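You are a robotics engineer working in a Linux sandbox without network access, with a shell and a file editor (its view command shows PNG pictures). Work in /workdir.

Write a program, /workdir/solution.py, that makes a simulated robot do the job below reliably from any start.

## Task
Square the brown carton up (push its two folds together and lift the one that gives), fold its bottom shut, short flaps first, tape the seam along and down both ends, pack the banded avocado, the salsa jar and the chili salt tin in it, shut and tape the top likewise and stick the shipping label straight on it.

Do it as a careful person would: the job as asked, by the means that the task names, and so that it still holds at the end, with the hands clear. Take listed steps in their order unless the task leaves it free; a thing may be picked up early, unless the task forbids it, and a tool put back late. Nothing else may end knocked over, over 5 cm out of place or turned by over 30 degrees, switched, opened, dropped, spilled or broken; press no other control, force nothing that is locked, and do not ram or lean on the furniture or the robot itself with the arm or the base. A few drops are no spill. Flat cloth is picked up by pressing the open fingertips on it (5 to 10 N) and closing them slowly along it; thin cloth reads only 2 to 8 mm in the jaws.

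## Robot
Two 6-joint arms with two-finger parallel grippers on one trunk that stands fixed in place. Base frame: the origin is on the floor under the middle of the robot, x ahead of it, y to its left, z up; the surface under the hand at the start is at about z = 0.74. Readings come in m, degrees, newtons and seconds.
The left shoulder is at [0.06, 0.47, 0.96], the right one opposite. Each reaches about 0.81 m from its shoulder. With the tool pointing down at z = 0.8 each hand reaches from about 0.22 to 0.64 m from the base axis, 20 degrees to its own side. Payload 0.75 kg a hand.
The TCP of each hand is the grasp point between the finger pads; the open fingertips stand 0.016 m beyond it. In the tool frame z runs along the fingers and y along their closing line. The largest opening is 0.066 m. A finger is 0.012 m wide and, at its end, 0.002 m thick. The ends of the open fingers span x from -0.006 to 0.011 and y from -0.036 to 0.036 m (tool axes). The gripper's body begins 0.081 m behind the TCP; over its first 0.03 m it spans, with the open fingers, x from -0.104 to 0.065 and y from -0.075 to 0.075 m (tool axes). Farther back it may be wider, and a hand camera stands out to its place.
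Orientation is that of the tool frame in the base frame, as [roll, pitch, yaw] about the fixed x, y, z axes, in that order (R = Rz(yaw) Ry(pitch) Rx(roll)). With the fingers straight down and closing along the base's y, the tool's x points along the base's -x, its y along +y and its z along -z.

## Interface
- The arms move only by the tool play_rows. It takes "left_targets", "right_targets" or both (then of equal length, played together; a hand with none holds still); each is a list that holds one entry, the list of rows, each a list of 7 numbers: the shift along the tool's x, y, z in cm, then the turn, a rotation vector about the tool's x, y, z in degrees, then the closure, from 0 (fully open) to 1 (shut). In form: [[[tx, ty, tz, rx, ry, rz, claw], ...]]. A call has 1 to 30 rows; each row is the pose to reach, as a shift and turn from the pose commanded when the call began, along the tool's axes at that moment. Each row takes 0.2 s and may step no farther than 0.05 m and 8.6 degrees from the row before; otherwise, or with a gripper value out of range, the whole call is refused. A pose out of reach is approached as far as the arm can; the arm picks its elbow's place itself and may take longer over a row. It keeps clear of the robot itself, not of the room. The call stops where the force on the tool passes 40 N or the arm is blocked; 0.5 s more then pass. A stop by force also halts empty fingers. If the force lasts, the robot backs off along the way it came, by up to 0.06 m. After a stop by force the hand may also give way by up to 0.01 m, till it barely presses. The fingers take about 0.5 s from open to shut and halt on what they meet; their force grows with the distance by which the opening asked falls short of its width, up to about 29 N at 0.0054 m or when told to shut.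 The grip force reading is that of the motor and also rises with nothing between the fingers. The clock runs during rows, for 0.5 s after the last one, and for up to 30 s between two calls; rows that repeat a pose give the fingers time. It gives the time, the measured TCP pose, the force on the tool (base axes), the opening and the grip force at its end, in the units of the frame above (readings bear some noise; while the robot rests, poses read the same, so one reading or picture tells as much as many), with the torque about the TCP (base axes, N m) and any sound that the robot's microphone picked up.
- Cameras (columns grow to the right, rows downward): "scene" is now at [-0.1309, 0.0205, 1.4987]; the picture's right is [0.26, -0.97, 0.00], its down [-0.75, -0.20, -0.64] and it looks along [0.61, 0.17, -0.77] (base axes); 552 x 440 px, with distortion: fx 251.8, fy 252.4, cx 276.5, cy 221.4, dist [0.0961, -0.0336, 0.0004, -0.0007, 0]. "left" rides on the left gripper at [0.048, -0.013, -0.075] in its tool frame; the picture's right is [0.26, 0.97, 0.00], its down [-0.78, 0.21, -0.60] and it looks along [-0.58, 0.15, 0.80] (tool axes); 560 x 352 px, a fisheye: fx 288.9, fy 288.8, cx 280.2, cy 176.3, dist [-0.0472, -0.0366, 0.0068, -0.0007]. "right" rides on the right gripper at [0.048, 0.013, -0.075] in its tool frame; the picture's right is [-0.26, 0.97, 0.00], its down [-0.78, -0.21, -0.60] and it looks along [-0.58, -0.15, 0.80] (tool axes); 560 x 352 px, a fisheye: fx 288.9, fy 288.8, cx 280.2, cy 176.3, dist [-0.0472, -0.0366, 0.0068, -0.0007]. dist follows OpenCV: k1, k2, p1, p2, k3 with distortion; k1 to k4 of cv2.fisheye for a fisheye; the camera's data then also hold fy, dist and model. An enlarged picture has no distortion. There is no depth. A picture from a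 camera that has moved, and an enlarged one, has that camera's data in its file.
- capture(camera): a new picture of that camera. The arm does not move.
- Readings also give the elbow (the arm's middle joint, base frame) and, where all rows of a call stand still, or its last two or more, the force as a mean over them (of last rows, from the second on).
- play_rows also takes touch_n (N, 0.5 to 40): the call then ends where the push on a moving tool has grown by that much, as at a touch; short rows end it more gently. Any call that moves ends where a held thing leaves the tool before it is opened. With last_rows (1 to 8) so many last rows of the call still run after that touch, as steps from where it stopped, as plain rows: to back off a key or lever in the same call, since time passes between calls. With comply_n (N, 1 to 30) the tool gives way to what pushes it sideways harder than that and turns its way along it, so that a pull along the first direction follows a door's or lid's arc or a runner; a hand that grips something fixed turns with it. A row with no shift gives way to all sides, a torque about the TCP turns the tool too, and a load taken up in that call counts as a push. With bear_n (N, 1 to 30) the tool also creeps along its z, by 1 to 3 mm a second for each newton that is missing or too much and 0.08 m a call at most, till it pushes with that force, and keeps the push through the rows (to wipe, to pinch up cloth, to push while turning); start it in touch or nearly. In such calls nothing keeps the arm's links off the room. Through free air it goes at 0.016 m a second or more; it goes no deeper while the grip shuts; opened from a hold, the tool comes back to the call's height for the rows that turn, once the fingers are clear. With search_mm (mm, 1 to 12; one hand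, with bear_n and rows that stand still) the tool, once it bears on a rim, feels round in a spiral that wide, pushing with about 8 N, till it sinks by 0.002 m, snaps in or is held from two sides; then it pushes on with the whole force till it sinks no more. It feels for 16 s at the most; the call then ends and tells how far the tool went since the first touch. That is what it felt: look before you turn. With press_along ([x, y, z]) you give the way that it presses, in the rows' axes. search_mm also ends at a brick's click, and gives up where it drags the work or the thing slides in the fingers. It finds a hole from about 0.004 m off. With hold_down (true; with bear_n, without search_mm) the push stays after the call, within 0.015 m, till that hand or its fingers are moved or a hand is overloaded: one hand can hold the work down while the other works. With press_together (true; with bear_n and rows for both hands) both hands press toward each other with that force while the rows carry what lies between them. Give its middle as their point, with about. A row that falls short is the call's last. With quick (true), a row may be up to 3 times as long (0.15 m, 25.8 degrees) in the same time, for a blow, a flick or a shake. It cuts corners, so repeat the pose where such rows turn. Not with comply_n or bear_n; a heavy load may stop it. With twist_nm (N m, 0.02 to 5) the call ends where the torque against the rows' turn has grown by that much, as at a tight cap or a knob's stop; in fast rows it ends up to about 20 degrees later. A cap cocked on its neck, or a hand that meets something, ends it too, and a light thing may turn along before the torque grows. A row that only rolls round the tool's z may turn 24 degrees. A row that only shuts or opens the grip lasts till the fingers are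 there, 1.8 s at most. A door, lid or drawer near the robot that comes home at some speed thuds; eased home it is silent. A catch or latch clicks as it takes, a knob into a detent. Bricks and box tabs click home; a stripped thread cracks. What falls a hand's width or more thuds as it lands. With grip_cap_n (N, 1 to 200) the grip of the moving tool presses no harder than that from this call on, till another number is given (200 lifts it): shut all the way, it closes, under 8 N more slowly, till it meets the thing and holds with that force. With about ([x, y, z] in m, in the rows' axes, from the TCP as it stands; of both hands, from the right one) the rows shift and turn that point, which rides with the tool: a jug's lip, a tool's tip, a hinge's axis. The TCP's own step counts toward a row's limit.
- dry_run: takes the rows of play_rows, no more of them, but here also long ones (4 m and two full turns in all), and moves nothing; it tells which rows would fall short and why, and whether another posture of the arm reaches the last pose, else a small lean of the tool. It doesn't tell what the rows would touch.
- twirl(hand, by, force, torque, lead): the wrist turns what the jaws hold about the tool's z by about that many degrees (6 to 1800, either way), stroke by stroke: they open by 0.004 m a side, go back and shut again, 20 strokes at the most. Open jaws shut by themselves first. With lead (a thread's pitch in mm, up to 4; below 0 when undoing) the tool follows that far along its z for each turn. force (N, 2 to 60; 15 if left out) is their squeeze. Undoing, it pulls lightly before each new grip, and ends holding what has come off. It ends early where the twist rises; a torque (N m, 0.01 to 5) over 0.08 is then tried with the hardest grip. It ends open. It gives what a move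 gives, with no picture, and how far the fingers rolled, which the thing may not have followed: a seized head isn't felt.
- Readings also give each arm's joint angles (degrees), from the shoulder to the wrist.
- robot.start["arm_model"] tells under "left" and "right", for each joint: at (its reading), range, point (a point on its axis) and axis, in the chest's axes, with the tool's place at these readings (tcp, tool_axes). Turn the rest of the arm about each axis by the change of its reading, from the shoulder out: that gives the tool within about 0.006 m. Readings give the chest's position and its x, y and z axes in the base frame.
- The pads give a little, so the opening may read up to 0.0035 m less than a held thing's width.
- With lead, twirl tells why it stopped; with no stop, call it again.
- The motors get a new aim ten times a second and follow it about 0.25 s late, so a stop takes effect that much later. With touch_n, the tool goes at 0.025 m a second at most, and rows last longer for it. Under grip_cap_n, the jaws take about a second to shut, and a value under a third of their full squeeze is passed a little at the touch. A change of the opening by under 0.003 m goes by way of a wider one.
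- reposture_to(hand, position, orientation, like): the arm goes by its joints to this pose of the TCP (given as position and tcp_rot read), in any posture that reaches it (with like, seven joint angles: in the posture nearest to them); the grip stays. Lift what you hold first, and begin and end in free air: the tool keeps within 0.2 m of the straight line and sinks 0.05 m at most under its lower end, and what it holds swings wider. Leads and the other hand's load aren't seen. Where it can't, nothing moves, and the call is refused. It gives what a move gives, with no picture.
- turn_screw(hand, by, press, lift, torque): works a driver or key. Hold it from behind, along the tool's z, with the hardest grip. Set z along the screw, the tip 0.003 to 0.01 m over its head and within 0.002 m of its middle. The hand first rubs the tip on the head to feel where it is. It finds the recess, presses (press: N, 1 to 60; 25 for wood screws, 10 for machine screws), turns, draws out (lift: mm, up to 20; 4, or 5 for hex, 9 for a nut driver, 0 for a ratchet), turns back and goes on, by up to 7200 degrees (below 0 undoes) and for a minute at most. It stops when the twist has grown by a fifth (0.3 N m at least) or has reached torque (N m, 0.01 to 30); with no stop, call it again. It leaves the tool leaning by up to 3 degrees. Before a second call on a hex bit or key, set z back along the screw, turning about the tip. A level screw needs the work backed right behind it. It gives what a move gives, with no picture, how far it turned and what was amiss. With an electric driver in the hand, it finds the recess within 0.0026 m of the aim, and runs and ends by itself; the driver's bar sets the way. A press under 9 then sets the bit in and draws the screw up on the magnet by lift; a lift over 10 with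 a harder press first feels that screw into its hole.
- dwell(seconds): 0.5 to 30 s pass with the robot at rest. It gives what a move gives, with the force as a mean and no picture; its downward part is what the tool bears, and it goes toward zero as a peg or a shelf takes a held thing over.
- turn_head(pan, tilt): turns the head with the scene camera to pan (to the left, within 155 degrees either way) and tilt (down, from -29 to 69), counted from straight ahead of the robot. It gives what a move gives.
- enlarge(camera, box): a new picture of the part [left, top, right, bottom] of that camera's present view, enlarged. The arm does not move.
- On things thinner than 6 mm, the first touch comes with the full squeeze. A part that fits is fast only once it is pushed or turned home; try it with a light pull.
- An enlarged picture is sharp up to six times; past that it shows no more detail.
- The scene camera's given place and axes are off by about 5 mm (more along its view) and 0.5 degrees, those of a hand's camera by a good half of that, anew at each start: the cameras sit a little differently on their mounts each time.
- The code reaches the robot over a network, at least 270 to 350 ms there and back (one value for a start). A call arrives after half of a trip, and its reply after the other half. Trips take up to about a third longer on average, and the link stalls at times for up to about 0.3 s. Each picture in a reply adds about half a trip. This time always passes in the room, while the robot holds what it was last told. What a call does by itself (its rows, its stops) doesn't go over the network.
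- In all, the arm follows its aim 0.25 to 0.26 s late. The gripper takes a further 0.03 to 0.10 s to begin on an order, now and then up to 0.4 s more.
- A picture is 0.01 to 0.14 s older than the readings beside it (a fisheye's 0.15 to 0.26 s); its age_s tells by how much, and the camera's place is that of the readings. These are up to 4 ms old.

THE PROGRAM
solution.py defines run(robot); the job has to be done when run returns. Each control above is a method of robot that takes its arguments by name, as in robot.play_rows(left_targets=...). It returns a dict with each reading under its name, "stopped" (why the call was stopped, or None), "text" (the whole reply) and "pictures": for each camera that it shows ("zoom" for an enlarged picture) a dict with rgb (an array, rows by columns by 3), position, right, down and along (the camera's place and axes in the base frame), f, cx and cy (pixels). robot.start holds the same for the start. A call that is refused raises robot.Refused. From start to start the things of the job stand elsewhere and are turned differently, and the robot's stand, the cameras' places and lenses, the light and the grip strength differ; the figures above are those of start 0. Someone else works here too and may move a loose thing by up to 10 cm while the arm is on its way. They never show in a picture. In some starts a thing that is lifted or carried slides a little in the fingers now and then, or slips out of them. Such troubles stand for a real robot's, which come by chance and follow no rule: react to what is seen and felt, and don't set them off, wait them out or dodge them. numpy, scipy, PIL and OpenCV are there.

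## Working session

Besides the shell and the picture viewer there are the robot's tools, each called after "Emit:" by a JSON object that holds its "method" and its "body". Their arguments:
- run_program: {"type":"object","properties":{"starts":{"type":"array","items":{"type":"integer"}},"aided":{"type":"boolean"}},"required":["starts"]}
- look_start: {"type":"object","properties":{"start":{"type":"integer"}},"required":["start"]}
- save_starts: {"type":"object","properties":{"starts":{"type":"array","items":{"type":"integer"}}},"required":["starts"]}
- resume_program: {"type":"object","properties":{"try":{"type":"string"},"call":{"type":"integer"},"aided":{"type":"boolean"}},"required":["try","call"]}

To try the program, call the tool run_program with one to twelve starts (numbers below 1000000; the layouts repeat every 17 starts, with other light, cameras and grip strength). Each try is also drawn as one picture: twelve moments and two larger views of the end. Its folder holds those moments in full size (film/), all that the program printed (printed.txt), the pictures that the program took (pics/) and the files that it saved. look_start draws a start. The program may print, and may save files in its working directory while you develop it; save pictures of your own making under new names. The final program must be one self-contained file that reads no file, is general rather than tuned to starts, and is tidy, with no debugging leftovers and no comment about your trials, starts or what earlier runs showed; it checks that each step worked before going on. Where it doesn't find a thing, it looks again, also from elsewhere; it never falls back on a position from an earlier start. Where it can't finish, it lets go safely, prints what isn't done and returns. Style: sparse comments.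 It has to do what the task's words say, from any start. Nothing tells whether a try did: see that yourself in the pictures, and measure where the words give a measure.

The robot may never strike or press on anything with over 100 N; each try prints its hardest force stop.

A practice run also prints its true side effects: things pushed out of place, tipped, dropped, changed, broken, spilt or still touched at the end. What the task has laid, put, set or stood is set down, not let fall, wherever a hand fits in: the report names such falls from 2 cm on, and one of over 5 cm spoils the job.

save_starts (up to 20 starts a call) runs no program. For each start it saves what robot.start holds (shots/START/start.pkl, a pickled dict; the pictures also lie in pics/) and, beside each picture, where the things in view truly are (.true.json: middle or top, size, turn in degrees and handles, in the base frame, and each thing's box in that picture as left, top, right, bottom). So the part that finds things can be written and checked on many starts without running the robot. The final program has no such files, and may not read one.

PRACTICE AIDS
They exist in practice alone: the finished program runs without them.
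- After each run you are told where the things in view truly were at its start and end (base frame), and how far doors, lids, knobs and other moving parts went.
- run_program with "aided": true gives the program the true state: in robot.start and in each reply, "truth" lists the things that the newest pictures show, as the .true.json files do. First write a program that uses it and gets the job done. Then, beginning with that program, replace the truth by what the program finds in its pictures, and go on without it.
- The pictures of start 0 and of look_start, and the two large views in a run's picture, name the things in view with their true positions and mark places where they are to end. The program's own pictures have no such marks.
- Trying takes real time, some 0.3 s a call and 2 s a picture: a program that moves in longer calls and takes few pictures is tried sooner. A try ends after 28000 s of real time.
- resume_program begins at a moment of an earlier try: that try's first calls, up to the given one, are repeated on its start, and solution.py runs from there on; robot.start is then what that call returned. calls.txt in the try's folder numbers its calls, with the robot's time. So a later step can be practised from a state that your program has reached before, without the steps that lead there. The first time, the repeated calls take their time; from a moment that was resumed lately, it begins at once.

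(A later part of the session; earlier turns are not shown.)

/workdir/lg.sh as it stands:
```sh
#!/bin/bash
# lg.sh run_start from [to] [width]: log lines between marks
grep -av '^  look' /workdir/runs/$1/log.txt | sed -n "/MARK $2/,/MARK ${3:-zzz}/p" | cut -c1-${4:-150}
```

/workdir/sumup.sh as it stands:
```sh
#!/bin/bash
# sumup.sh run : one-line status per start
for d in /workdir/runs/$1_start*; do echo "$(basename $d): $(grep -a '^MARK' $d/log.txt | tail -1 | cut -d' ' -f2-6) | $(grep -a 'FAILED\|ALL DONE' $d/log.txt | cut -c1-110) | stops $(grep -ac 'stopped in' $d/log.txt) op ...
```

```bash
cd /workdir && cat src/60_flaps.py src/65_tape.py
```

```text
# ---------------------------------------------------------------- the flaps

UNDERSIDE = vec(0.012, 0, -0.004)


def start_short_flap(rig, carton, name):
    """A finger's sloping back presses on the edge and draws the flap in, which also squares the walls."""
    R = tool(heading(-carton.hinge(name)[1]), 38, -90 if name == 'far' else 90)
    beyond = -carton.hinge(name)[1] * 0.019 - Z * 0.009

    def pose(angle, over=0, force=0):
        return at_tip(carton.on_flap(name, angle, FLAP)[0] + beyond + Z * over, R, 0, -Z * force)

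    rig.enter('right', [pose(0, 0.02), pose(45)])
    rig.settle('right')
    rig.move(right=[pose(0, 0.003)] + [pose(a, 0, 6) for a in range(5, 46, 10)], step=0.008)
    rig.move(right=[pose(30, 0.004), pose(15, 0.015)], step=0.01)
    rig.rise('right')


def short_flap_pose(carton, hand, holding, angle, off=0, force=0):
    """The left hand's shut fingers on the near flap, or the right hand's far finger on the far one."""
    if hand == 'left':
        swerve = np.clip(carton.yaw + 35, 0, 12)
        point, normal = carton.on_flap('near', angle, 0.04 if holding else 0.044, off + 0.002)
        return at_tip(point, tool(carton.yaw - swerve, 47), 0, -normal * force)
    point, normal = carton.on_flap('far', angle, 0.063 if holding else 0.048, off + 0.002)
    point = point - carton.u * JAWS / 2 - carton.n * (0.031 if holding else 0.012)
    return at_tip(point, tool(carton.yaw + 90, 3, 180), JAWS, -normal * force)


def press_short_flaps(rig, carton, holding):
    """Each hand folds one flap and takes the other's push; when holding, the right fingers end astride both edges."""
    first = dict(left=carton.flaps['near'], right=carton.flaps['far'])
    for h in HANDS:
        rig.enter(h, [short_flap_pose(carton, h, holding, a, off) for a, off in ((first[h], 0.012), (105, 0))])
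    rig.settle(*HANDS)
    angles = np.linspace(min(first.values()), 104, 9)
    rig.move(**{h: [short_flap_pose(carton, h, holding, max(first[h], a * gain), 0, min(5, a / 18)) for a in angles]
                for h, gain in zip(HANDS, (1.04, 1))}, step=0.008)
    leaving = HANDS[:1] if holding else HANDS
    rig.call('dwell', seconds=0.5 if holding else 5)
    rig.move(**{h: [short_flap_pose(carton, h, holding, a, off) for a, off in ((85, 0.004), (60, 0.008), (45, 0.015))]
                for h in leaving}, step=0.01)
    carton.flaps.update(dict.fromkeys(('near', 'far'), 98 if holding else 64))
    rig.park(*leaving)


def edge_pose(carton, hand, angle, over=0, force=0):
    """The finger's underside lies on a long flap's edge and pins the carton down while it drags the flap in."""
    point = carton.on_flap(hand, angle, FLAP)[0] + Z * over
    along, swerve = (-0.052, 25) if hand == 'left' else (0, 0)
    R = tool(heading(carton.hinge(hand)[1]) + swerve, np.interp(angle, (60, 90), (62, 57)))
    contact = UNDERSIDE + Z * np.interp(angle, (55, 90), (0, 0.026))
    return point + carton.u * along - R @ contact, R, 0, -Z * force


def fold_long_flap(rig, carton, hand, to):
    first = carton.flaps[hand]
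    rig.enter(hand, [edge_pose(carton, hand, first, 0.02)] + [edge_pose(carton, hand, a) for a in (0, 45, 90)])
    rig.settle(hand)
    rig.move(**{hand: [edge_pose(carton, hand, a, 0, 6) for a in np.linspace(first, to, 7)]}, step=0.007)


def leave_long_flap(rig, carton, hand):
    rig.call('dwell', seconds=12)
    rig.move(**{hand: [edge_pose(carton, hand, a, 0.004) for a in (75, 60, 45)] + [edge_pose(carton, hand, 40, 0.02)]},
             step=0.008)
    rig.rise(hand)
    carton.flaps[hand] = 48


def fold_first_long_flap(scene):
    """The right hand keeps the short flaps down meanwhile, or the long one would jam on their edges."""
    rig, carton = scene.rig, scene.carton
    press_short_flaps(rig, carton, True)
    held = scene.fitted(carton, 0.008, 1, dict(near=60), dict(far=60)).lowest('near', 'far') > 80
    carton.flaps.update(dict.fromkeys(('near', 'far'), 86 if held else 60))
    if held:
        fold_long_flap(rig, carton, 'left', 58)
        rig.rise('right')
        rig.move(left=[edge_pose(carton, 'left', a, 0, 8) for a in (68, 79, 90)], step=0.007)
        leave_long_flap(rig, carton, 'left')


def slide_carton(rig, carton, place, yaw):
    """Takes the standing carton by its right long flap and draws it to a place."""
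    point = carton.on_flap('right', carton.flaps['right'], 0.035, -CARD / 2)[0]
    goal = vec(*place[:2], carton.centre[2])
    grasp = at_tip(point, tool(carton.yaw, 10))
    way = carried(grasp, [(carton.centre, rz(carton.yaw)), (goal, rz(yaw))])
    rig.enter('right', [(grasp[0] + Z * 0.05, grasp[1], 0.04)] + way)
    rig.settle('right')
    rig.move(right=way[0], step=0.012)
    if rig.pinch('right') > 0.001:
        rig.move(right=way[1], step=0.01, swing=2)
        rig.settle('right')
        carton.centre, carton.yaw = goal, yaw
    rig.release('right', 0.03)
    rig.park('right')


def hold_flaps_shut(rig, carton):
    R = tool(carton.yaw - 20, 45)
    rig.enter('left', [at_tip(carton.at(-0.06, 0, 0.065), R, JAWS), at_tip(carton.at(-0.06), R)])
    rig.settle('left')
    return rig.move(left=at_tip(carton.at(-0.06, 0, 0.007), R, JAWS, -Z * 15), step=0.006) and rig.lag('left')[2] > -0.012


def fold_flaps(scene):
    """Short flaps first; all four spring half way back until they are held and taped."""
    rig, carton = scene.rig, scene.carton
        before, astray = dict(carton.flaps), max(norm((carton.centre - scene.work)[:2]) / 0.02, abs(carton.yaw - WORK_YAW) / 8)
        if carton.lowest(*FLAPS) > 25:
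            return
        if carton.flaps['left'] > 25:
            fold_long_flap(rig, carton, 'right', 90)
            leave_long_flap(rig, carton, 'right')
        elif astray > 1 + tried / 6 and carton.skew > -5:
            slide_carton(rig, carton, scene.work, WORK_YAW)
        elif carton.lowest('near', 'far') < 45:
            press_short_flaps(rig, carton, False)
            carton.skew /= 2
        else:
            fold_first_long_flap(scene)
        rig.park(*HANDS)
        scene.measure(before)
    raise Failed('the flaps did not stay folded')


def fold_bottom(scene):
    for name in ('far', 'near'):
        start_short_flap(scene.rig, scene.carton, name)
        scene.rig.park('right')
        scene.carton.flaps[name], scene.carton.skew = 20, scene.carton.skew * 0.7
        scene.measure(skew=4)
    fold_flaps(scene)


def fold_top(scene):
    scene.measure()
    fold_flaps(scene)


# ---------------------------------------------------------------- the tape gun

GRIP, ROLLER, ROLLER_RADIUS = vec(-0.056, -0.0175, 0), vec(0.1415, -0.0505, 0), 0.012
GUN_BODY = np.vstack([lattice((-153, -33), (-28, -6), (-18, 18)), drum(55, (-29, 0, 29), 33.5, 7.5),
                      lattice((130, 153), (-62, -25), (-29, 29))])
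GUN_HEIGHT, HANDLE = TABLE + 0.029, 0.0215


class Gun:
    """The gun in the right hand; its x runs from the handle to the roller, its z along the roll's axis."""

    def __init__(self, rig):
        self.rig = rig
        self.seat(tool(0, 52, 180).T, tool(0, 52, 180).T @ -GRIP)

    def seat(self, axes, origin):
        """Takes the gun's axes and origin in the tool frame."""
        self.axes, self.origin, self.roller = axes, origin, origin + axes @ ROLLER

    def carry(self):
        arm = self.rig.arms['right']
        arm.load, arm.lever = (0.3, self.origin + self.axes @ X * 0.02), self.roller
        arm.held = self.origin + GUN_BODY @ self.axes.T

    def fit(self, view):
        """Finds the gun's seat in the fingers from its red hub and the dark end of its roller."""
        p, R = self.rig.pose('right')
        tone, size, grip = tones(view.rgb), view.metres_per_pixel(p), -self.axes.T @ self.origin
        marks = ((tone[..., 1], 0.25, 37, (33.5, 7.5), 25), (-tone[..., 0], 0.4, 12, (141.5, -50.5), 27))

        def score(tried, scale):
            turns, total = Rotation.from_rotvec(tried[:, :3], degrees=True).as_matrix(), 0
            for image, step, radius, centre, height in marks:
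                image, rings = cv2.GaussianBlur(image, (0, 0), 0.5 * scale / size), []
                for r in (max(1, radius - 1500 * scale), radius + 1500 * scale):
                    local = (drum(r, (height,), *centre) - grip) @ turns.transpose(0, 2, 1) + tried[:, None, 3:]
                    rings.append(sample(image, view.project(p + local @ (R @ self.axes).T)))
                total = total + np.tanh((rings[0] - rings[1]) / step).mean(1) / 2
            return total

        x, value = anneal(score, np.zeros(6), vec(0.7, 5, 0.5, 0.008, 0.001, 0.006),
                          (0.006, 0.005, 0.004, 0.003, 0.002, 0.0015, 0.0015))
        axes = self.axes @ turn(x[:3])
        self.seat(axes, self.axes @ x[3:] - axes @ grip)
        return value

    def pose(self, roller, travel, lean, push=None):
        """The hand's pose with the roller at a place and the handle leaning back from the upright."""
        R = np.c_[-Z, -travel, np.cross(Z, travel)] @ rz(-lean) @ self.axes.T
        return roller - R @ self.roller, R, 0, push


def gun_way(grip, yaw, axes):
    """Down to the grip of the lying gun; the hand turns a little off its line where the wrist would be at a limit."""
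    ways = [[(grip + Z * 0.11, rz(yaw + off) @ axes.T), (grip + Z * 0.025, R), (grip, R)]
            for off in (0, 4, -4, 8, -8, 12, -12) for R in [rz(yaw + off) @ tool(0, 37, 180)]]
    return easiest('right', ways, 8)


def fetch_gun(scene):
    rig = scene.rig
    for _ in range(5):
        lying, gun = scene.find('tape gun'), Gun(rig)
        over, near, grasp = gun_way(lying.place + rz(lying.yaw) @ GRIP - Z * 0.003, lying.yaw, gun.axes)
        rig.enter('right', [(*over, JAWS), near, grasp])
        if not scene.moved('tape gun', 0.012):
            rig.move(right=(near[0] + Z * 0.02, near[1]), step=0.015)
            rig.settle('right')
            rig.move(right=grasp, step=0.01)
            rig.pinch('right')
            if rig.holds('right', HANDLE, 0.005):
                gun.carry()
                rig.move(right=over, step=0.012)
                if rig.holds('right', HANDLE, 0.005):
                    scene.gun, scene.gun_home = gun, scene.gun_home or (lying.place, lying.yaw)
                    return gun
            rig.release('right')
            rig.move(right=over)
        rig.park('right')
    raise Failed('the tape gun could not be picked up')


def put_gun_down(scene, gun, centre, yaw):
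    rig, lying = scene.rig, scene.things['tape gun']
    over, near, grasp = gun_way(centre - rz(yaw) @ gun.axes.T @ gun.origin, yaw, gun.axes)
    rig.enter('right', [over, near, grasp])
    rig.move(right=near, step=0.01)
    rig.arms['right'].load = (0, np.zeros(3))
    rig.move(right=(*grasp, None, -Z), step=0.004)
    rig.release('right')
    lying.place, lying.yaw, scene.gun = centre, yaw, None
    rig.move(right=[(near[0] + Z * 0.02,), over])


def gun_aside(scene):
    """Place and yaw for the gun well out of the way, or None if it is no nearer than that."""
    place = vec(0.44, max(scene.rig.side + 0.115, -0.64), GUN_HEIGHT)
    return (place, 5) if scene.things['tape gun'].place[1] > place[1] + 0.025 else None


def tape_pose(gun, carton, along, up, lean, onward=0, down=0, across=0):
    """The roller's axis by along and up from the middle of the shut top, pushed toward the near end and down."""
    return gun.pose(carton.at(along, across, CARD + up), -carton.u, lean, -carton.u * onward - Z * down)


def tape_way(gun, carton):
    r, F, leg = ROLLER_RADIUS, 8, np.interp(carton.depth, (WALL, WALL + FLAP), (0.05, 0.058))
    wall = END + r
    stages = ([(wall + 0.025, -0.05, 15, 0, 0, -0.11), (wall + 0.025, -0.05, 15)],
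              [(wall + 0.008, -0.048, 15), (wall, -0.036, 15, 10.5)],
              [(wall, 0.004, 15, 10.5), (wall, r + 0.012, 15, 3), (END - 0.018, r + 0.014, 14)],
              [(END - 0.02, r, 12, 0, F), (-0.01, r, 0, 1, F)],
              [(0.03 - END, r, -35, 0, F)],
              [(0.012 - END, r, -55, 0, F), (-END - 0.006, r, -60, 0, F), (-wall - 0.002, 0.008, -66, 0, 2),
               (-wall - 0.003, -0.004, -66, 0, 1)],
              [(-wall, -0.004, -66, -F, 1), (-wall, -leg, -66, -F, 1)],
              [(-wall, -leg - 0.004, -38, -F, 1)],
              [(-wall - 0.035, -leg - 0.004, -38), (-wall - 0.035, 0.04, -30)])
    return [[tape_pose(gun, carton, *step) for step in stage] for stage in stages]


def steady_pose(carton, over=0, force=0):
    return at_tip(carton.at(0.005, 0.04, CARD + over), tool(carton.yaw - 62, 60, -90), 0, -Z * force)


def sight_gun(scene, gun):
    """Shows the upright gun to the head camera, since it settles in the fingers as it turns."""
    rig, carton = scene.rig, scene.carton
    show = gun.pose(carton.at(0.104, -0.16) * vec(1, 1, 0) + Z * 0.89, rz(carton.yaw + 140)[:, 0], 0)
    rig.enter('right', [show] + sum(tape_way(gun, carton), []))
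    for _ in range(2):
        p, R = rig.pose('right')
        seen = gun.fit(scene.eye.look(p + R @ (gun.origin + gun.axes @ X * 0.03), 0.13)) > 0.6
        gun.carry()
        if seen and rig.holds('right', HANDLE, 0.005):
            return True
    return False


def run_tape(rig, gun, carton):
    """Up the far end, along the seam and down the near end; tells whether tape was heard to run all the way."""
    ran = []
    for k, stage in enumerate(tape_way(gun, carton) if hold_flaps_shut(rig, carton) else []):
        if k == 4:
            p = rig.goal('left')[0]
            rig.move(left=[(p + Z * 0.03,), (p + Z * 0.04 + carton.n * 0.2,)])
        rig.sounds = []
        if not rig.move(right=stage, step=0.02 if k in (0, 8) else 0.008, swing=4) or norm(rig.lag('right')) > 0.035:
            rig.move(right=(rig.pose('right')[0] + Z * 0.04,), step=0.01)
            break
        ran += [k] * ('rip' in rig.sounds)
        if k == 4:
            p, R, *_ = steady_pose(carton, 0.025)
            rig.move(left=[(p - R[:, 2] * vec(0.12, 0.12, 0) + Z * 0.02, R, 0), (p, R)])
            rig.move(left=steady_pose(carton, 0, 20), step=0.006)
    rig.shift('left', Z * 0.05)
    rig.park('left')
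    return {2, 3, 6} <= set(ran)


def tape_shows(scene):
    """Whether the tape shows all along the seam and down the near end."""
    carton = scene.carton
    view = scene.eye.look(carton.at(-0.02, 0, -0.02), 0.14)
    points = [carton.at(along, 0, CARD) for along in np.linspace(-0.096, 0.096, 13)] \
        + [carton.at(-END, 0, -down) for down in (0.009, 0.016, 0.023)]
    across = np.linspace(-0.015, 0.015, 7)[:, None] * carton.n
    seen = sample(tones(view.rgb), view.project(np.array(points)[:, None] + across)) - scene.wood
    return (np.median(seen[..., 1], 1) > 0.01).all()


def tape_seam(scene, rest):
    """rest is the place and yaw at which the gun is laid down afterwards."""
    rig, carton = scene.rig, scene.carton
    for _ in range(3):
        gun = fetch_gun(scene)
        ran = sight_gun(scene, gun) and run_tape(rig, gun, carton)
        if rig.holds('right', HANDLE, 0.005):
            put_gun_down(scene, gun, *rest)
        else:
            rig.release('right')
        rig.park('right')
        scene.measure(dict.fromkeys(FLAPS, 90))
        if ran and tape_shows(scene):
            return
    raise Failed('the tape did not take')


def tape_bottom(scene):
    gun = scene.things['tape gun']
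    tape_seam(scene, gun.place[1] > -0.5 and gun_aside(scene) or (gun.place, gun.yaw))


def tape_top(scene):
    tape_seam(scene, scene.gun_home)
```

```bash
cd /workdir && cat dev/aid.py; ./sumup.sh 081
```

```text
def after(owner,name,f):
    get=(lambda:globals()[name]) if owner is None else (lambda:getattr(owner,name)); old=get()
    def new(*a,**k):
        r=old(*a,**k); f(r,*a,**k); return r
    new.__name__=name
    if owner is None: globals()[name]=new
    else: setattr(owner,name,new)
def lf(r,sc,name,near,reach):
    t=sc.things[name]; T=tr(TN[name]); e=''
    if r and T and not DRY:
        y=T['yaw']+90*(name=='label'); e='err'+mm(t.place[:2]-vec(*T['centre'][:2])-rz(y)[:2,0]*{'avocado':-.0055,'flat carton':.07}.get(name,0))+' y%+.0f'%wrap(t.yaw-y,t.period)
    log('  look',name,*((mm(t.place),'y%.0f'%t.yaw,'%.2f'%t.score,e) if r else ('NO',)))
after(Scene,'look_for',lf)
after(Carton,'fit',lambda r,k,*a:klog(k))
after(Gun,'fit',lambda r,g,*a:gunlog(g.rig,g,'  gunfit %.2f b%.0f %s'%(r,np.degrees(np.arccos(-g.axes[2,2])),mm(-g.axes.T@g.origin))))
after(None,'plan_squaring',lambda r,*a:log('  plan %.0f'%r[0],r[1] is not None and mm(r[1]),r[2]))
after(None,'lift_fold',lambda r,rig,f,y,A,*a:brief(rig,'  lift%d'%A[-1]))
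after(Rig,'feel',lambda r,rig,h,*a,**k:brief(rig,'  feel %s'%r,[h]))
after(Rig,'pinch',lambda r,rig,h:brief(rig,'  pinch %.1f'%(1000*r),[h]))
after(Rig,'release',lambda r,rig,h,*a:brief(rig,'  release',[h]))
for n in('overbend','start_short_flap','press_short_flaps','close_in','fold_long_flap','hold_flaps_shut','slide_carton','drag'): after(None,n,lambda r,rig,*a,n=n:brief(rig,'  '+n))
for n in('run_tape','tape_shows','pick_up','lower','sight_gun','open_flat'): after(None,n,lambda r,*a,n=n:log('  '+n,r))
after(None,'lower_into_carton',lambda r,sc,n,*a:glog('in',n,sc.carton))
def lseat(r,view,p,R,sw):
    t=tr('shipping label'); a=(R@turn(Y*r[1]).T)[:,2]
    log('  seat %.2f sw%.0f->%.1f'%(r[0],sw,r[1]),mm(r[2]),'yaw %.1f'%heading(a),t and (mm(t['centre']),t['yaw']+90,t['tilt']),'gap',SC[0].rig.gap('left'))
after(None,'label_seat',lseat)
_move=Rig.move
def move(self,*a,**k):
    r=_move(self,*a,**k)
    if k.get('swing')==4 and SC[0] and SC[0].gun: gunlog(self,SC[0].gun,'   t',SC[0].carton)
    return r
Rig.move=move
NAMES=[s.__name__ for _,s in STEPS]
def job(robot,res=None,upto=None):
    sc=None
    try:
        if res: sc=sresume(robot,*res); first=NAMES.index(res[1])+1 if res[1] in NAMES else 0
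        else: sc=set_up(robot); first=0; log([a.offset.round(1) for a in sc.rig.arms.values()],sc.eye.correction,sc.rig.side); smark('cal',sc)
        SC[0]=sc
        for i,n in list(enumerate(NAMES))[first:]:
            MEM['step']=n; globals()[n](sc)
            if PICS: shot(sc.eye,'%d'%i,sc.carton.block().centre,.17)
            smark(n,sc)
            if n==upto: break
        else: log('ALL DONE'); return sc
    except Exception as e:
        log('FAILED',MEM.get('step'),repr(e),'' if isinstance(e,Failed) else traceback.format_exc())
        if sc: shot(sc.eye,'fail',vec(.42,-.17,.8),.3); brief(sc.rig)
    if sc: away(sc.rig)
    return sc
081_start43: stick_label call 524 t 1270 | ALL DONE | stops 0 open T short 4 long 4 slide 1 tape TT shows TT
081_start45: stick_label call 659 t 1550 | ALL DONE | stops 1 open T short 4 long 4 slide 0 tape TTT shows FTT
081_start46: stick_label call 607 t 1435 | ALL DONE | stops 0 open T short 4 long 4 slide 1 tape TT shows TT
081_start47: stick_label call 608 t 1426 | ALL DONE | stops 0 open T short 4 long 4 slide 1 tape TT shows TT
081_start48: fold_top call 700 t 1552 | FAILED tape_top Failed('the tape did not take')  | stops 1 open TFT short 4 long 4 slide 0 tape TFFF shows T
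081_start49: stick_label call 589 t 1389 | ALL DONE | stops 2 open T short 4 long 4 slide 1 tape TT shows TT
081_start50: fold_top call 496 t 1148 | FAILED tape_top Failed('the tape did not take')  | stops 2 open T short 4 long 4 slide 1 tape TFTF shows TF
081_start56: stick_label call 658 t 1543 | ALL DONE | stops 1 open T short 4 long 4 slide 1 tape TT shows TT
```

```bash
cd /workdir && ./lg.sh 081_start48 pack_goods zzz 170
```

```text
MARK pack_goods call 637 t 1369 19:32:30
  carton (402,-169,843) y-32.9 s1.0 (0,-6,-3,-1) 0.62  |  w=89 ft=-4 kb=90
  press_short_flaps l(294,471,1063)e(-1,1,0)F(5,-1,2) r(294,-472,1062)e(-0,-1,-0)F(6,1,3) C(435,-107,792) y-32 t90 w=89 rt=62 lt=69 ft=-4 kb=90
  carton (399,-172,843) y-32.9 s-0.4 (61,-6,69,-1) 0.63  |  w=89 rt=62 lt=69 ft=-4 kb=90
  carton (399,-171,843) y-32.8 s-1.6 (3,-6,-7,-1) 0.50  |  w=89 rt=62 lt=69 ft=-4 kb=90
  press_short_flaps l(294,470,1065)e(-0,1,3)F(5,0,3) r(384,-201,825)e(-2,-1,-4)F(-1,1,4) C(435,-107,792) y-32 t90 w=89 rt=104 lt=103 kb=90 ft=-4 rb=90 fb=90
  carton (399,-172,843) y-32.6 s-0.9 (98,-6,98,2) 0.60 err(2,-4) y-0.0 |  w=89 rt=104 lt=103 kb=90 ft=-4 rb=90 fb=90
  carton (401,-173,843) y-32.9 s-0.6 (98,-6,54,1) 0.55 err(4,-5) y-0.3 |  w=89 rt=104 lt=103 kb=90 ft=-4 rb=90 fb=90
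  carton (399,-172,843) y-32.7 s-1.2 (47,-6,98,2) 0.55 err(2,-4) y-0.1 |  w=89 rt=104 lt=103 kb=90 ft=-4 rb=90 fb=90
  fold_long_flap l(360,-151,878)e(1,1,-4)F(-6,8,7) r(384,-202,824)e(-2,-2,-5)F(-0,1,4) C(435,-107,792) y-32 t90 w=89 lt=103 ft=59 rt=104 kb=90 rb=90 fb=90
  carton (393,-155,843) y-36.4 s-2.1 (86,50,86,-0) 0.58  |  w=89 rt=86 ft=51 lt=87 kb=90
  carton (393,-156,843) y-36.6 s-2.9 (78,-11,74,-0) 0.43  |  w=89 rt=86 ft=51 lt=87 kb=90
  fold_long_flap l(292,471,1064)e(-3,1,1)F(1,0,0) r(400,-143,883)e(9,10,25)F(3,2,27) C(431,-94,792) y-36 t90 ft=51 kt=50 lt=87 rt=87 w=89 fb=90 kb=90 lb=90
  carton (392,-156,843) y-36.3 s-2.3 (86,51,86,30) 0.52  |  kt=28 w=89 rt=86 ft=51 lt=87 kb=90
  carton (391,-157,843) y-35.5 s-0.6 (86,49,86,-10) 0.46  |  kt=28 w=89 rt=86 ft=51 lt=87 kb=90
MARK fold_top call 700 t 1552 19:36:02
  pinch 22.0 r(410,-597,755)e(3,-1,0)F(-1,0,4)  w=89 kt=28 kb=90
  gunfit 0.88 b53 (-53,-17,-9) goal (376,-348,893) est (374,-348,893) true (371,-342,894) dR (-2,-1,-1) grip (-53,-15,-7) F (6,2,-1) g21.9  kt=28 w=89 ft=51 lt=87 kb=90 f
  sight_gun True
  hold_flaps_shut l(343,-118,846)e(-1,2,-4)F(-4,7,22) r(394,-378,1072)e(-2,-1,-1)F(3,2,-2)  lt=90 w=89 ft=90 kt=24 lb=90 fb=90 kb=90
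   t goal (141,0,-50) est (140,-1,-51) true (135,13,-50) dR (7,1,-1) grip (-53,-15,-4) F (-12,-0,-5) g21.9  lt=90 w=89 ft=90 kt=24 lb=90 fb=90 kb=90
   t goal (115,-0,-36) est (98,1,-41) true (113,3,-49) dR (1,-1,6) grip (-55,-13,-4) F (19,-0,-5) g23.4  lt=90 w=89 ft=90 kt=24 lb=90 fb=90 kb=90
   t goal (85,-0,26) est (84,-2,22) true (84,7,18) dR (6,0,1) grip (-56,-14,-5) F (14,3,-2) g21.9  lt=90 w=89 ft=90 kt=24 lb=90 fb=90 kb=90
   t goal (-10,0,12) est (-12,-3,10) true (-21,-1,10) dR (2,-1,-2) grip (-55,-14,-5) F (8,4,5) g21.9  lt=90 w=89 ft=90 kt=24 lb=90 fb=90 kb=90
   t goal (-74,-0,12) est (-72,-2,8) true (-68,-4,10) dR (-0,-1,2) grip (-52,-13,-6) F (0,-7,-0) g22.2  ft=90 lt=90 kt=23 w=89 fb=90 lb=90 kb=90
   t goal (-119,-0,-4) est (-119,-2,-9) true (-123,-5,-13) dR (-1,-1,-1) grip (-52,-15,-7) F (-0,-2,-0) g21.9  ft=90 lt=90 fb=90 kt=23 w=89 lb=90 kb=90
   #735 heard: rip
   t goal (-115,0,-50) est (-107,-4,-52) true (-119,-7,-68) dR (-1,-1,-5) grip (-53,-15,-7) F (-6,3,-1) g22.2  ft=90 lt=90 fb=90 kt=23 w=89 lb=90 kb=90
   t goal (-116,-0,-54) est (-103,-1,-52) true (-126,-4,-66) dR (-2,-1,-7) grip (-55,-14,-7) F (-6,13,-4) g23.0  ft=90 lt=90 fb=90 kt=23 w=89 lb=90 kb=90
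   #737 heard: snap
   t goal (-150,0,40) est (-150,1,37) true (-175,0,28) dR (-1,-1,-7) grip (-55,-14,-6) F (1,3,-9) g23.0  ft=90 lt=90 fb=90 kt=23 w=89 lb=90 kb=90
  run_tape False
  release r(419,-389,754)e(4,0,4)F(-3,-1,-4)  w=89 kb=90 kt=23 fb=90 lb=90 ft=51 lt=87
  carton (393,-160,843) y-35.5 s-0.3 (86,50,86,24) 0.51  |  kt=23 w=89 rt=86 ft=51 lt=87 kb=90
  carton (393,-159,843) y-36.0 s-4.1 (90,90,90,90) 0.40  |  kt=23 w=89 rt=86 ft=51 lt=87 kb=90
  pinch 21.9 r(423,-389,755)e(2,0,-0)F(-3,-1,1)  w=89 rb=90 kb=90 rt=86 kt=23 fb=90 lb=90 ft=51 lt=87
  gunfit 0.89 b53 (-54,-17,-9) goal (378,-350,892) est (377,-350,890) true (376,-347,891) dR (-1,-0,-0) grip (-53,-15,-7) F (7,2,-1) g21.9  kt=23 w=89 ft=51 lt=87 kb=90 f
  sight_gun True
  hold_flaps_shut l(343,-121,846)e(-1,4,-4)F(-3,6,20) r(399,-380,1069)e(-1,0,-3)F(3,1,-3)  lt=90 w=89 ft=90 kt=22 lb=90 fb=90 kb=90
   t goal (141,0,-50) est (140,-1,-51) true (135,-3,-49) dR (-4,-1,-1) grip (-54,-14,-5) F (-12,-1,-5) g21.9  lt=90 w=89 ft=90 kt=22 lb=90 fb=90 kb=90
   t goal (115,0,-36) est (96,1,-40) true (111,5,-48) dR (0,-0,6) grip (-55,-13,-4) F (20,-2,-6) g23.4  lt=90 w=89 ft=90 kt=22 lb=90 fb=90 kb=90
   t goal (86,0,26) est (84,-3,21) true (84,-4,18) dR (-2,-1,1) grip (-57,-13,-5) F (16,4,-3) g21.9  lt=90 w=89 ft=90 kt=22 lb=90 fb=90 kb=90
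   t goal (-10,0,12) est (-11,-2,10) true (-19,-0,10) dR (0,-1,-1) grip (-56,-14,-5) F (7,3,5) g21.9  lt=90 w=89 ft=90 kt=22 lb=90 fb=90 kb=90
   t goal (-74,-0,12) est (-72,-2,8) true (-67,-4,10) dR (-0,-1,3) grip (-53,-13,-7) F (0,-7,1) g22.2  ft=90 lt=90 kt=22 w=89 fb=90 lb=90 kb=90
   t goal (-119,-0,-4) est (-119,-1,-8) true (-124,-4,-12) dR (-1,-1,-1) grip (-52,-15,-7) F (0,-0,-1) g21.9  ft=90 lt=90 fb=90 kt=22 w=90 lb=90 kb=90
   #785 heard: rip
   t goal (-116,0,-50) est (-107,-4,-52) true (-119,-6,-68) dR (-1,-1,-5) grip (-53,-15,-8) F (-5,1,0) g22.4  ft=90 lt=90 fb=90 kt=22 w=90 lb=90 kb=90
   t goal (-116,0,-54) est (-103,1,-51) true (-125,-2,-63) dR (-0,-1,-7) grip (-55,-14,-7) F (-4,12,-4) g23.2  ft=90 lt=90 fb=90 kt=22 w=90 lb=90 kb=90
   #787 heard: snap
   t goal (-151,-0,40) est (-152,-0,37) true (-177,-4,28) dR (-1,-1,-7) grip (-56,-14,-7) F (1,3,-10) g23.0  ft=90 lt=90 fb=90 kt=22 w=90 lb=90 kb=90
  run_tape False
  release r(419,-389,753)e(5,0,4)F(-0,0,-4)  w=90 kb=90 kt=22 fb=90 lb=90 ft=51 lt=87
  carton (394,-161,843) y-35.6 s-0.5 (86,50,86,22) 0.52  |  kt=22 w=90 rt=86 ft=51 lt=87 kb=90
  carton (395,-161,843) y-36.4 s-2.7 (90,90,90,90) 0.41  |  kt=22 w=90 rt=86 ft=51 lt=87 kb=90
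  pinch 21.9 r(426,-388,755)e(4,1,-0)F(-3,-2,3)  w=90 rb=90 kb=90 rt=86 kt=22 fb=90 lb=90 ft=51 lt=87
  gunfit 0.88 b52 (-53,-18,-9) goal (378,-352,893) est (379,-354,893) true (376,-348,895) dR (-1,-1,-1) grip (-52,-14,-7) F (5,2,0) g21.9  kt=22 w=90 ft=51 lt=87 kb=90 fb
  sight_gun True
  hold_flaps_shut l(344,-124,846)e(-1,2,-4)F(-4,5,23) r(399,-384,1070)e(-1,-2,-2)F(3,1,-2)  lt=90 w=90 ft=90 kt=22 lb=90 fb=90 kb=90
   t goal (141,0,-50) est (141,1,-49) true (139,3,-47) dR (-1,-0,0) grip (-52,-15,-5) F (-12,-2,-5) g21.9  lt=90 w=90 ft=90 kt=22 lb=90 fb=90 kb=90
   t goal (116,0,-36) est (97,0,-39) true (113,3,-47) dR (-1,-1,7) grip (-52,-13,-4) F (20,-2,-5) g23.4  lt=90 w=90 ft=90 kt=22 lb=90 fb=90 kb=90
   t goal (85,-0,26) est (84,-2,21) true (83,4,20) dR (2,0,1) grip (-53,-14,-5) F (15,2,-2) g21.9  lt=90 w=90 ft=90 kt=22 lb=90 fb=90 kb=90
   t goal (-10,-0,12) est (-12,-4,9) true (-20,-2,10) dR (0,-1,-1) grip (-53,-14,-5) F (8,5,4) g21.9  lt=90 w=90 ft=90 kt=22 lb=90 fb=90 kb=90
   t goal (-74,0,12) est (-72,-3,6) true (-69,-3,10) dR (1,-1,3) grip (-50,-13,-6) F (0,-7,-0) g22.2  ft=90 lt=90 kt=22 w=90 fb=90 lb=90 kb=90
   t goal (-119,-0,-4) est (-119,-2,-9) true (-125,-6,-14) dR (-1,-2,-1) grip (-50,-15,-7) F (0,0,-1) g21.9  ft=90 lt=90 fb=90 kt=22 w=90 lb=90 kb=90
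   #836 heard: rip
   t goal (-115,0,-50) est (-105,-4,-53) true (-120,-5,-70) dR (-1,-1,-6) grip (-51,-15,-7) F (-4,4,-1) g22.6  ft=90 lt=90 fb=90 kt=22 w=90 lb=90 kb=90
   t goal (-115,0,-54) est (-101,-1,-50) true (-124,-3,-62) dR (-2,-1,-7) grip (-53,-14,-7) F (-4,13,-4) g23.0  ft=90 lt=90 fb=90 kt=22 w=90 lb=90 kb=90
   #838 heard: snap
   t goal (-150,0,40) est (-150,1,38) true (-175,0,30) dR (-1,-1,-7) grip (-53,-14,-6) F (-0,2,-8) g23.0  ft=90 lt=90 fb=90 kt=22 w=90 lb=90 kb=90
  run_tape False
  release r(419,-389,753)e(4,0,3)F(2,-0,-5)  w=90 kb=90 kt=22 fb=90 lb=90 ft=51 lt=87
  carton (395,-163,843) y-35.4 s-0.7 (86,51,86,22) 0.51  |  kt=22 w=90 rt=87 lt=87 ft=51 kb=90
  carton (395,-162,843) y-36.2 s-3.9 (90,90,90,90) 0.41  |  kt=22 w=90 rt=87 lt=87 ft=51 kb=90
FAILED tape_top Failed('the tape did not take') 
 l(289,471,1064)e(-6,1,2)F(1,0,-1) r(295,-471,1064)e(0,-1,1)F(1,0,-5) C(435,-100,792) y-36 t90 kt=22 w=90 rt=87 lt=87 ft=51 kb=90
```

```bash
cd /workdir && ./lg.sh 081_start50 fold_top zzz 170
```

```text
MARK fold_top call 496 t 1148 19:29:34
  pinch 22.0 r(411,-621,754)e(1,1,-2)F(-3,3,2) C(415,-116,792) y-36 t90 w=89 kb=90 kt=49
  gunfit 0.82 b48 (-53,-17,-15) goal (340,-370,895) est (340,-369,896) true (342,-371,891) dR (2,-0,-0) grip (-57,-21,-14) F (8,1,-1) g21.8 C(415,-116,792) y-36 t90 kt=49
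  sight_gun True
  hold_flaps_shut l(321,-139,851)e(-7,-1,1)F(-3,4,24) r(381,-394,1072)e(-0,-0,0)F(4,1,-3) C(415,-116,792) y-36 t90 lt=90 w=89 ft=90 kt=90 lb=90 fb=90 kb=90
   t goal (141,-0,-50) est (138,-1,-50) true (137,-3,-56) dR (-0,0,-0) grip (-59,-20,-17) F (-10,-2,-5) g21.8 C(415,-116,792) y-36 t90 lt=90 w=89 ft=90 kt=90 lb=90 fb=90 
   #521 heard: rip, snap, rip, snap, rip
   t goal (116,0,-36) est (90,4,-38) true (115,-0,-55) dR (-2,-1,8) grip (-59,-18,-16) F (18,1,-5) g23.8 C(415,-116,792) y-36 t90 lt=90 w=89 ft=90 kt=90 lb=90 fb=90 kb=90
   #522 heard: snap, rip
   t goal (86,-0,26) est (84,-1,23) true (90,-4,12) dR (1,-0,2) grip (-61,-20,-17) F (15,3,-2) g22.0 C(415,-116,792) y-36 t90 lt=90 w=89 ft=90 kt=90 lb=90 fb=90 kb=90
   #523 heard: rip, rip, rip
   t goal (-10,0,12) est (-11,1,14) true (-20,-14,11) dR (3,-5,-3) grip (-60,-20,-14) F (7,4,8) g21.8 C(415,-116,792) y-36 t90 lt=90 w=89 ft=90 kt=90 lb=90 fb=90 kb=90
   #525 heard: snap
   t goal (-74,0,12) est (-83,-8,-3) true (-100,-94,14) dR (-3,-27,-1) grip (-59,-16,-10) F (-0,-10,-5) g21.8 C(415,-116,792) y-36 t90 ft=90 lt=90 w=89 fb=90 kt=90 lb=90
   t goal (-119,0,-4) est (-118,-1,-9) true (-142,-88,-4) dR (-2,-27,-1) grip (-57,-15,-11) F (-1,-2,-0) g21.8 C(415,-116,792) y-36 t90 ft=90 lt=90 kt=90 fb=90 w=89 lb=90
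   t goal (-116,-0,-50) est (-88,-2,-48) true (-123,-99,-38) dR (-1,-31,-0) grip (-57,-14,-11) F (-1,1,-1) g21.8 C(415,-116,792) y-36 t90 ft=90 lt=90 kt=90 fb=90 w=89 lb=
   t goal (-116,-0,-54) est (-95,-1,-55) true (-128,-101,-35) dR (0,-33,-2) grip (-58,-15,-10) F (-3,13,-7) g22.1 C(415,-116,792) y-36 t90 ft=90 lt=90 kt=90 fb=90 w=89 lb
   t goal (-151,0,40) est (-152,1,37) true (-156,-16,30) dR (-3,-4,-2) grip (-59,-15,-17) F (1,2,-11) g21.7 C(415,-117,792) y-36 t90 ft=90 lt=90 kt=90 fb=90 w=89 lb=90 kb
  run_tape False
  release r(407,-622,750)e(5,-6,6)F(-1,-3,-2) C(415,-117,792) y-36 t90 w=89 kb=90 kt=90
  carton (376,-173,843) y-35.9 s-1.9 (86,56,86,71) 0.38  |  kt=90 w=89 rt=90 lt=90 ft=90 kb=90
  carton (378,-174,843) y-36.2 s-0.7 (90,90,90,90) 0.50  |  kt=90 w=89 rt=90 lt=90 ft=90 kb=90
  pinch 22.0 r(411,-618,755)e(2,1,-0)F(-5,4,5) C(415,-117,792) y-36 t90 w=89 kb=90 kt=90
  gunfit 0.81 b49 (-53,-18,-14) goal (344,-369,894) est (346,-369,895) true (342,-371,892) dR (-2,-1,-1) grip (-58,-19,-14) F (0,-2,0) g21.8 C(415,-117,792) y-36 t90 kt=9
  sight_gun True
  hold_flaps_shut l(328,-136,851)e(-2,3,1)F(-2,6,22) r(383,-395,1071)e(1,1,-2)F(-1,-0,-3) C(416,-119,792) y-36 t90 lt=90 w=89 ft=90 kt=90 lb=90 rt=90 fb=90 kb=90
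   t goal (141,0,-50) est (140,0,-49) true (138,4,-62) dR (2,1,-0) grip (-66,-20,-15) F (-11,-1,-4) g21.8 C(416,-119,792) y-36 t90 lt=90 w=89 ft=90 kt=90 lb=90 rt=90 fb=9
   #574 heard: rip
   t goal (115,0,-36) est (94,4,-38) true (114,4,-61) dR (1,0,7) grip (-67,-18,-15) F (16,-1,-7) g23.7 C(416,-119,792) y-36 t90 lt=90 w=89 ft=90 kt=90 lb=90 rt=90 fb=90 k
   #575 heard: snap, rip, rip
   t goal (86,0,26) est (92,-1,27) true (95,-5,11) dR (-1,-0,1) grip (-68,-19,-16) F (13,1,-3) g22.0 C(416,-119,792) y-36 t90 lt=90 w=89 ft=90 kt=90 lb=90 rt=90 fb=90 kb=
   #576 heard: rip, rip, rip
   t goal (-10,0,12) est (-12,4,17) true (-32,-7,11) dR (-4,-2,-6) grip (-66,-18,-15) F (8,3,10) g23.2 C(416,-119,792) y-36 t90 lt=90 w=89 ft=90 kt=90 lb=90 rt=90 fb=90 k
   #578 heard: rip, rip
   t goal (-74,-0,12) est (-70,-2,9) true (-50,-17,10) dR (1,-4,6) grip (-63,-13,-14) F (0,-8,1) g23.2 C(416,-120,792) y-36 t90 ft=90 lt=90 w=89 fb=90 kt=90 rt=90 lb=90
   #581 heard: rip
   t goal (-118,0,-4) est (-123,0,-7) true (-117,-6,-14) dR (0,-1,-0) grip (-62,-14,-15) F (-2,-0,-1) g21.8 C(416,-120,792) y-36 t90 ft=90 lt=90 rt=90 kt=90 fb=90 w=89 lb
   #582 heard: snap, rip, snap, rip
   t goal (-115,-0,-50) est (-106,-2,-53) true (-120,-16,-87) dR (6,-5,-9) grip (-65,-15,-16) F (-5,2,-1) g23.9 C(416,-120,792) y-36 t90 ft=90 lt=90 rt=90 kt=90 fb=90 w=8
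   #583 heard: rip
   t goal (-116,0,-54) est (-111,3,-50) true (-136,-12,-74) dR (7,-6,-8) grip (-66,-16,-15) F (-7,13,-3) g24.1 C(416,-120,792) y-36 t90 ft=90 lt=90 rt=90 kt=90 fb=90 w=89
   #584 heard: snap
   t goal (-150,0,40) est (-150,2,38) true (-170,-3,20) dR (4,-2,-7) grip (-66,-16,-14) F (0,1,-10) g23.2 C(416,-120,792) y-36 t90 ft=90 lt=90 rt=90 kt=90 fb=90 w=89 lb=9
  run_tape True
  release r(405,-622,750)e(4,-5,5)F(-1,0,2) C(416,-120,792) y-36 t90 w=89 kb=90 rt=90 kt=90
  carton (379,-178,843) y-35.9 s-0.4 (90,90,90,90) 0.49  |  kt=90 w=89 rt=90 lt=90 ft=90 kb=90
  carton (379,-178,843) y-35.9 s-0.4 (90,90,90,90) 0.49  |  kt=90 w=89 rt=90 lt=90 ft=90 kb=90
  tape_shows False
  pinch 22.0 r(418,-619,754)e(3,-1,-1)F(-1,0,4) C(416,-120,792) y-36 t90 w=89 kb=90 kt=90
  gunfit 0.83 b49 (-52,-17,-15) goal (344,-374,895) est (345,-375,893) true (342,-375,889) dR (-2,-0,-1) grip (-57,-19,-15) F (1,0,2) g21.8 C(416,-120,792) y-36 t90 kt=90
  sight_gun True
  hold_flaps_shut l(332,-139,851)e(1,3,1)F(-6,8,24) r(385,-400,1067)e(1,-1,-5)F(-1,-0,-2) C(417,-123,792) y-36 t90 lt=90 ft=90 w=89 kt=90 lb=90 rt=90 fb=90 kb=90
   t goal (140,-0,-50) est (138,-1,-51) true (138,-2,-56) dR (-0,0,-0) grip (-57,-20,-17) F (-13,-2,-3) g21.8 C(418,-123,792) y-36 t90 lt=90 ft=90 w=89 kt=90 lb=90 rt=90 
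   #625 heard: rip
   t goal (115,-0,-36) est (92,4,-38) true (115,1,-54) dR (0,-1,7) grip (-59,-18,-16) F (17,-1,-7) g23.8 C(418,-123,792) y-36 t90 lt=90 ft=90 w=89 kt=90 lb=90 rt=90 fb=90
   #626 heard: snap, rip, rip
   t goal (86,-0,26) est (84,-2,22) true (89,-3,13) dR (2,-0,1) grip (-59,-21,-16) F (15,2,-3) g22.1 C(418,-123,792) y-36 t90 lt=90 ft=90 w=89 kt=90 lb=90 rt=90 fb=90 kb=
   #627 heard: rip, rip, rip, rip
   t goal (-10,0,12) est (-11,-0,12) true (-26,-16,11) dR (-2,-4,-5) grip (-58,-19,-15) F (7,3,7) g22.5 C(418,-123,792) y-36 t90 lt=90 ft=90 w=89 kt=90 lb=90 rt=90 fb=90 
   #629 heard: rip, rip
   t goal (-74,0,12) est (-71,-3,7) true (-60,-21,10) dR (1,-5,4) grip (-56,-13,-15) F (1,-7,-1) g22.8 C(418,-123,792) y-36 t90 ft=90 lt=90 w=89 fb=90 kt=90 rt=90 lb=90
   t goal (-119,-0,-4) est (-119,-1,-10) true (-124,-20,-18) dR (-1,-6,-2) grip (-55,-14,-15) F (-0,-4,-1) g22.0 C(418,-123,792) y-36 t90 ft=90 lt=90 rt=90 kt=90 fb=90 w=
   #633 heard: snap
   t goal (-116,-0,-50) est (-99,-5,-51) true (-118,-42,-71) dR (5,-13,-6) grip (-56,-15,-15) F (-4,3,0) g23.1 C(418,-123,792) y-36 t90 ft=90 lt=90 rt=90 kt=90 fb=90 w=89
   t goal (-116,-0,-54) est (-102,-0,-54) true (-130,-42,-64) dR (6,-14,-7) grip (-57,-16,-14) F (-5,13,-5) g23.4 C(418,-123,792) y-36 t90 ft=90 lt=90 rt=90 kt=90 fb=90 w
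   t goal (-151,-0,40) est (-151,2,35) true (-165,-5,26) dR (-1,-2,-4) grip (-57,-16,-15) F (-0,2,-10) g22.5 C(418,-123,792) y-36 t90 ft=90 lt=90 rt=90 kt=90 fb=90 w=89 l
  run_tape False
   #646 stopped in row 2 (right hand): the force on the tool passed its limit at 40 N (the readings are from after the stop); the commanded pose is now the me
  release r(407,-617,749)e(0,0,0)F(-3,0,4) C(418,-124,792) y-36 t90 w=89 kb=90 rt=90 kt=90
  carton (380,-181,843) y-35.1 s0.4 (90,90,90,90) 0.49  |  kt=90 w=89 rt=90 lt=90 ft=90 kb=90
  carton (380,-181,843) y-35.1 s0.4 (90,90,90,90) 0.49  |  kt=90 w=89 rt=90 lt=90 ft=90 kb=90
FAILED tape_top Failed('the tape did not take') 
 l(292,470,1061)e(-0,0,0)F(1,0,0) r(292,-469,1065)e(-2,1,3)F(1,-1,-6) C(418,-124,792) y-36 t90 kt=90 w=89 rt=90 lt=90 ft=90 kb=90
```

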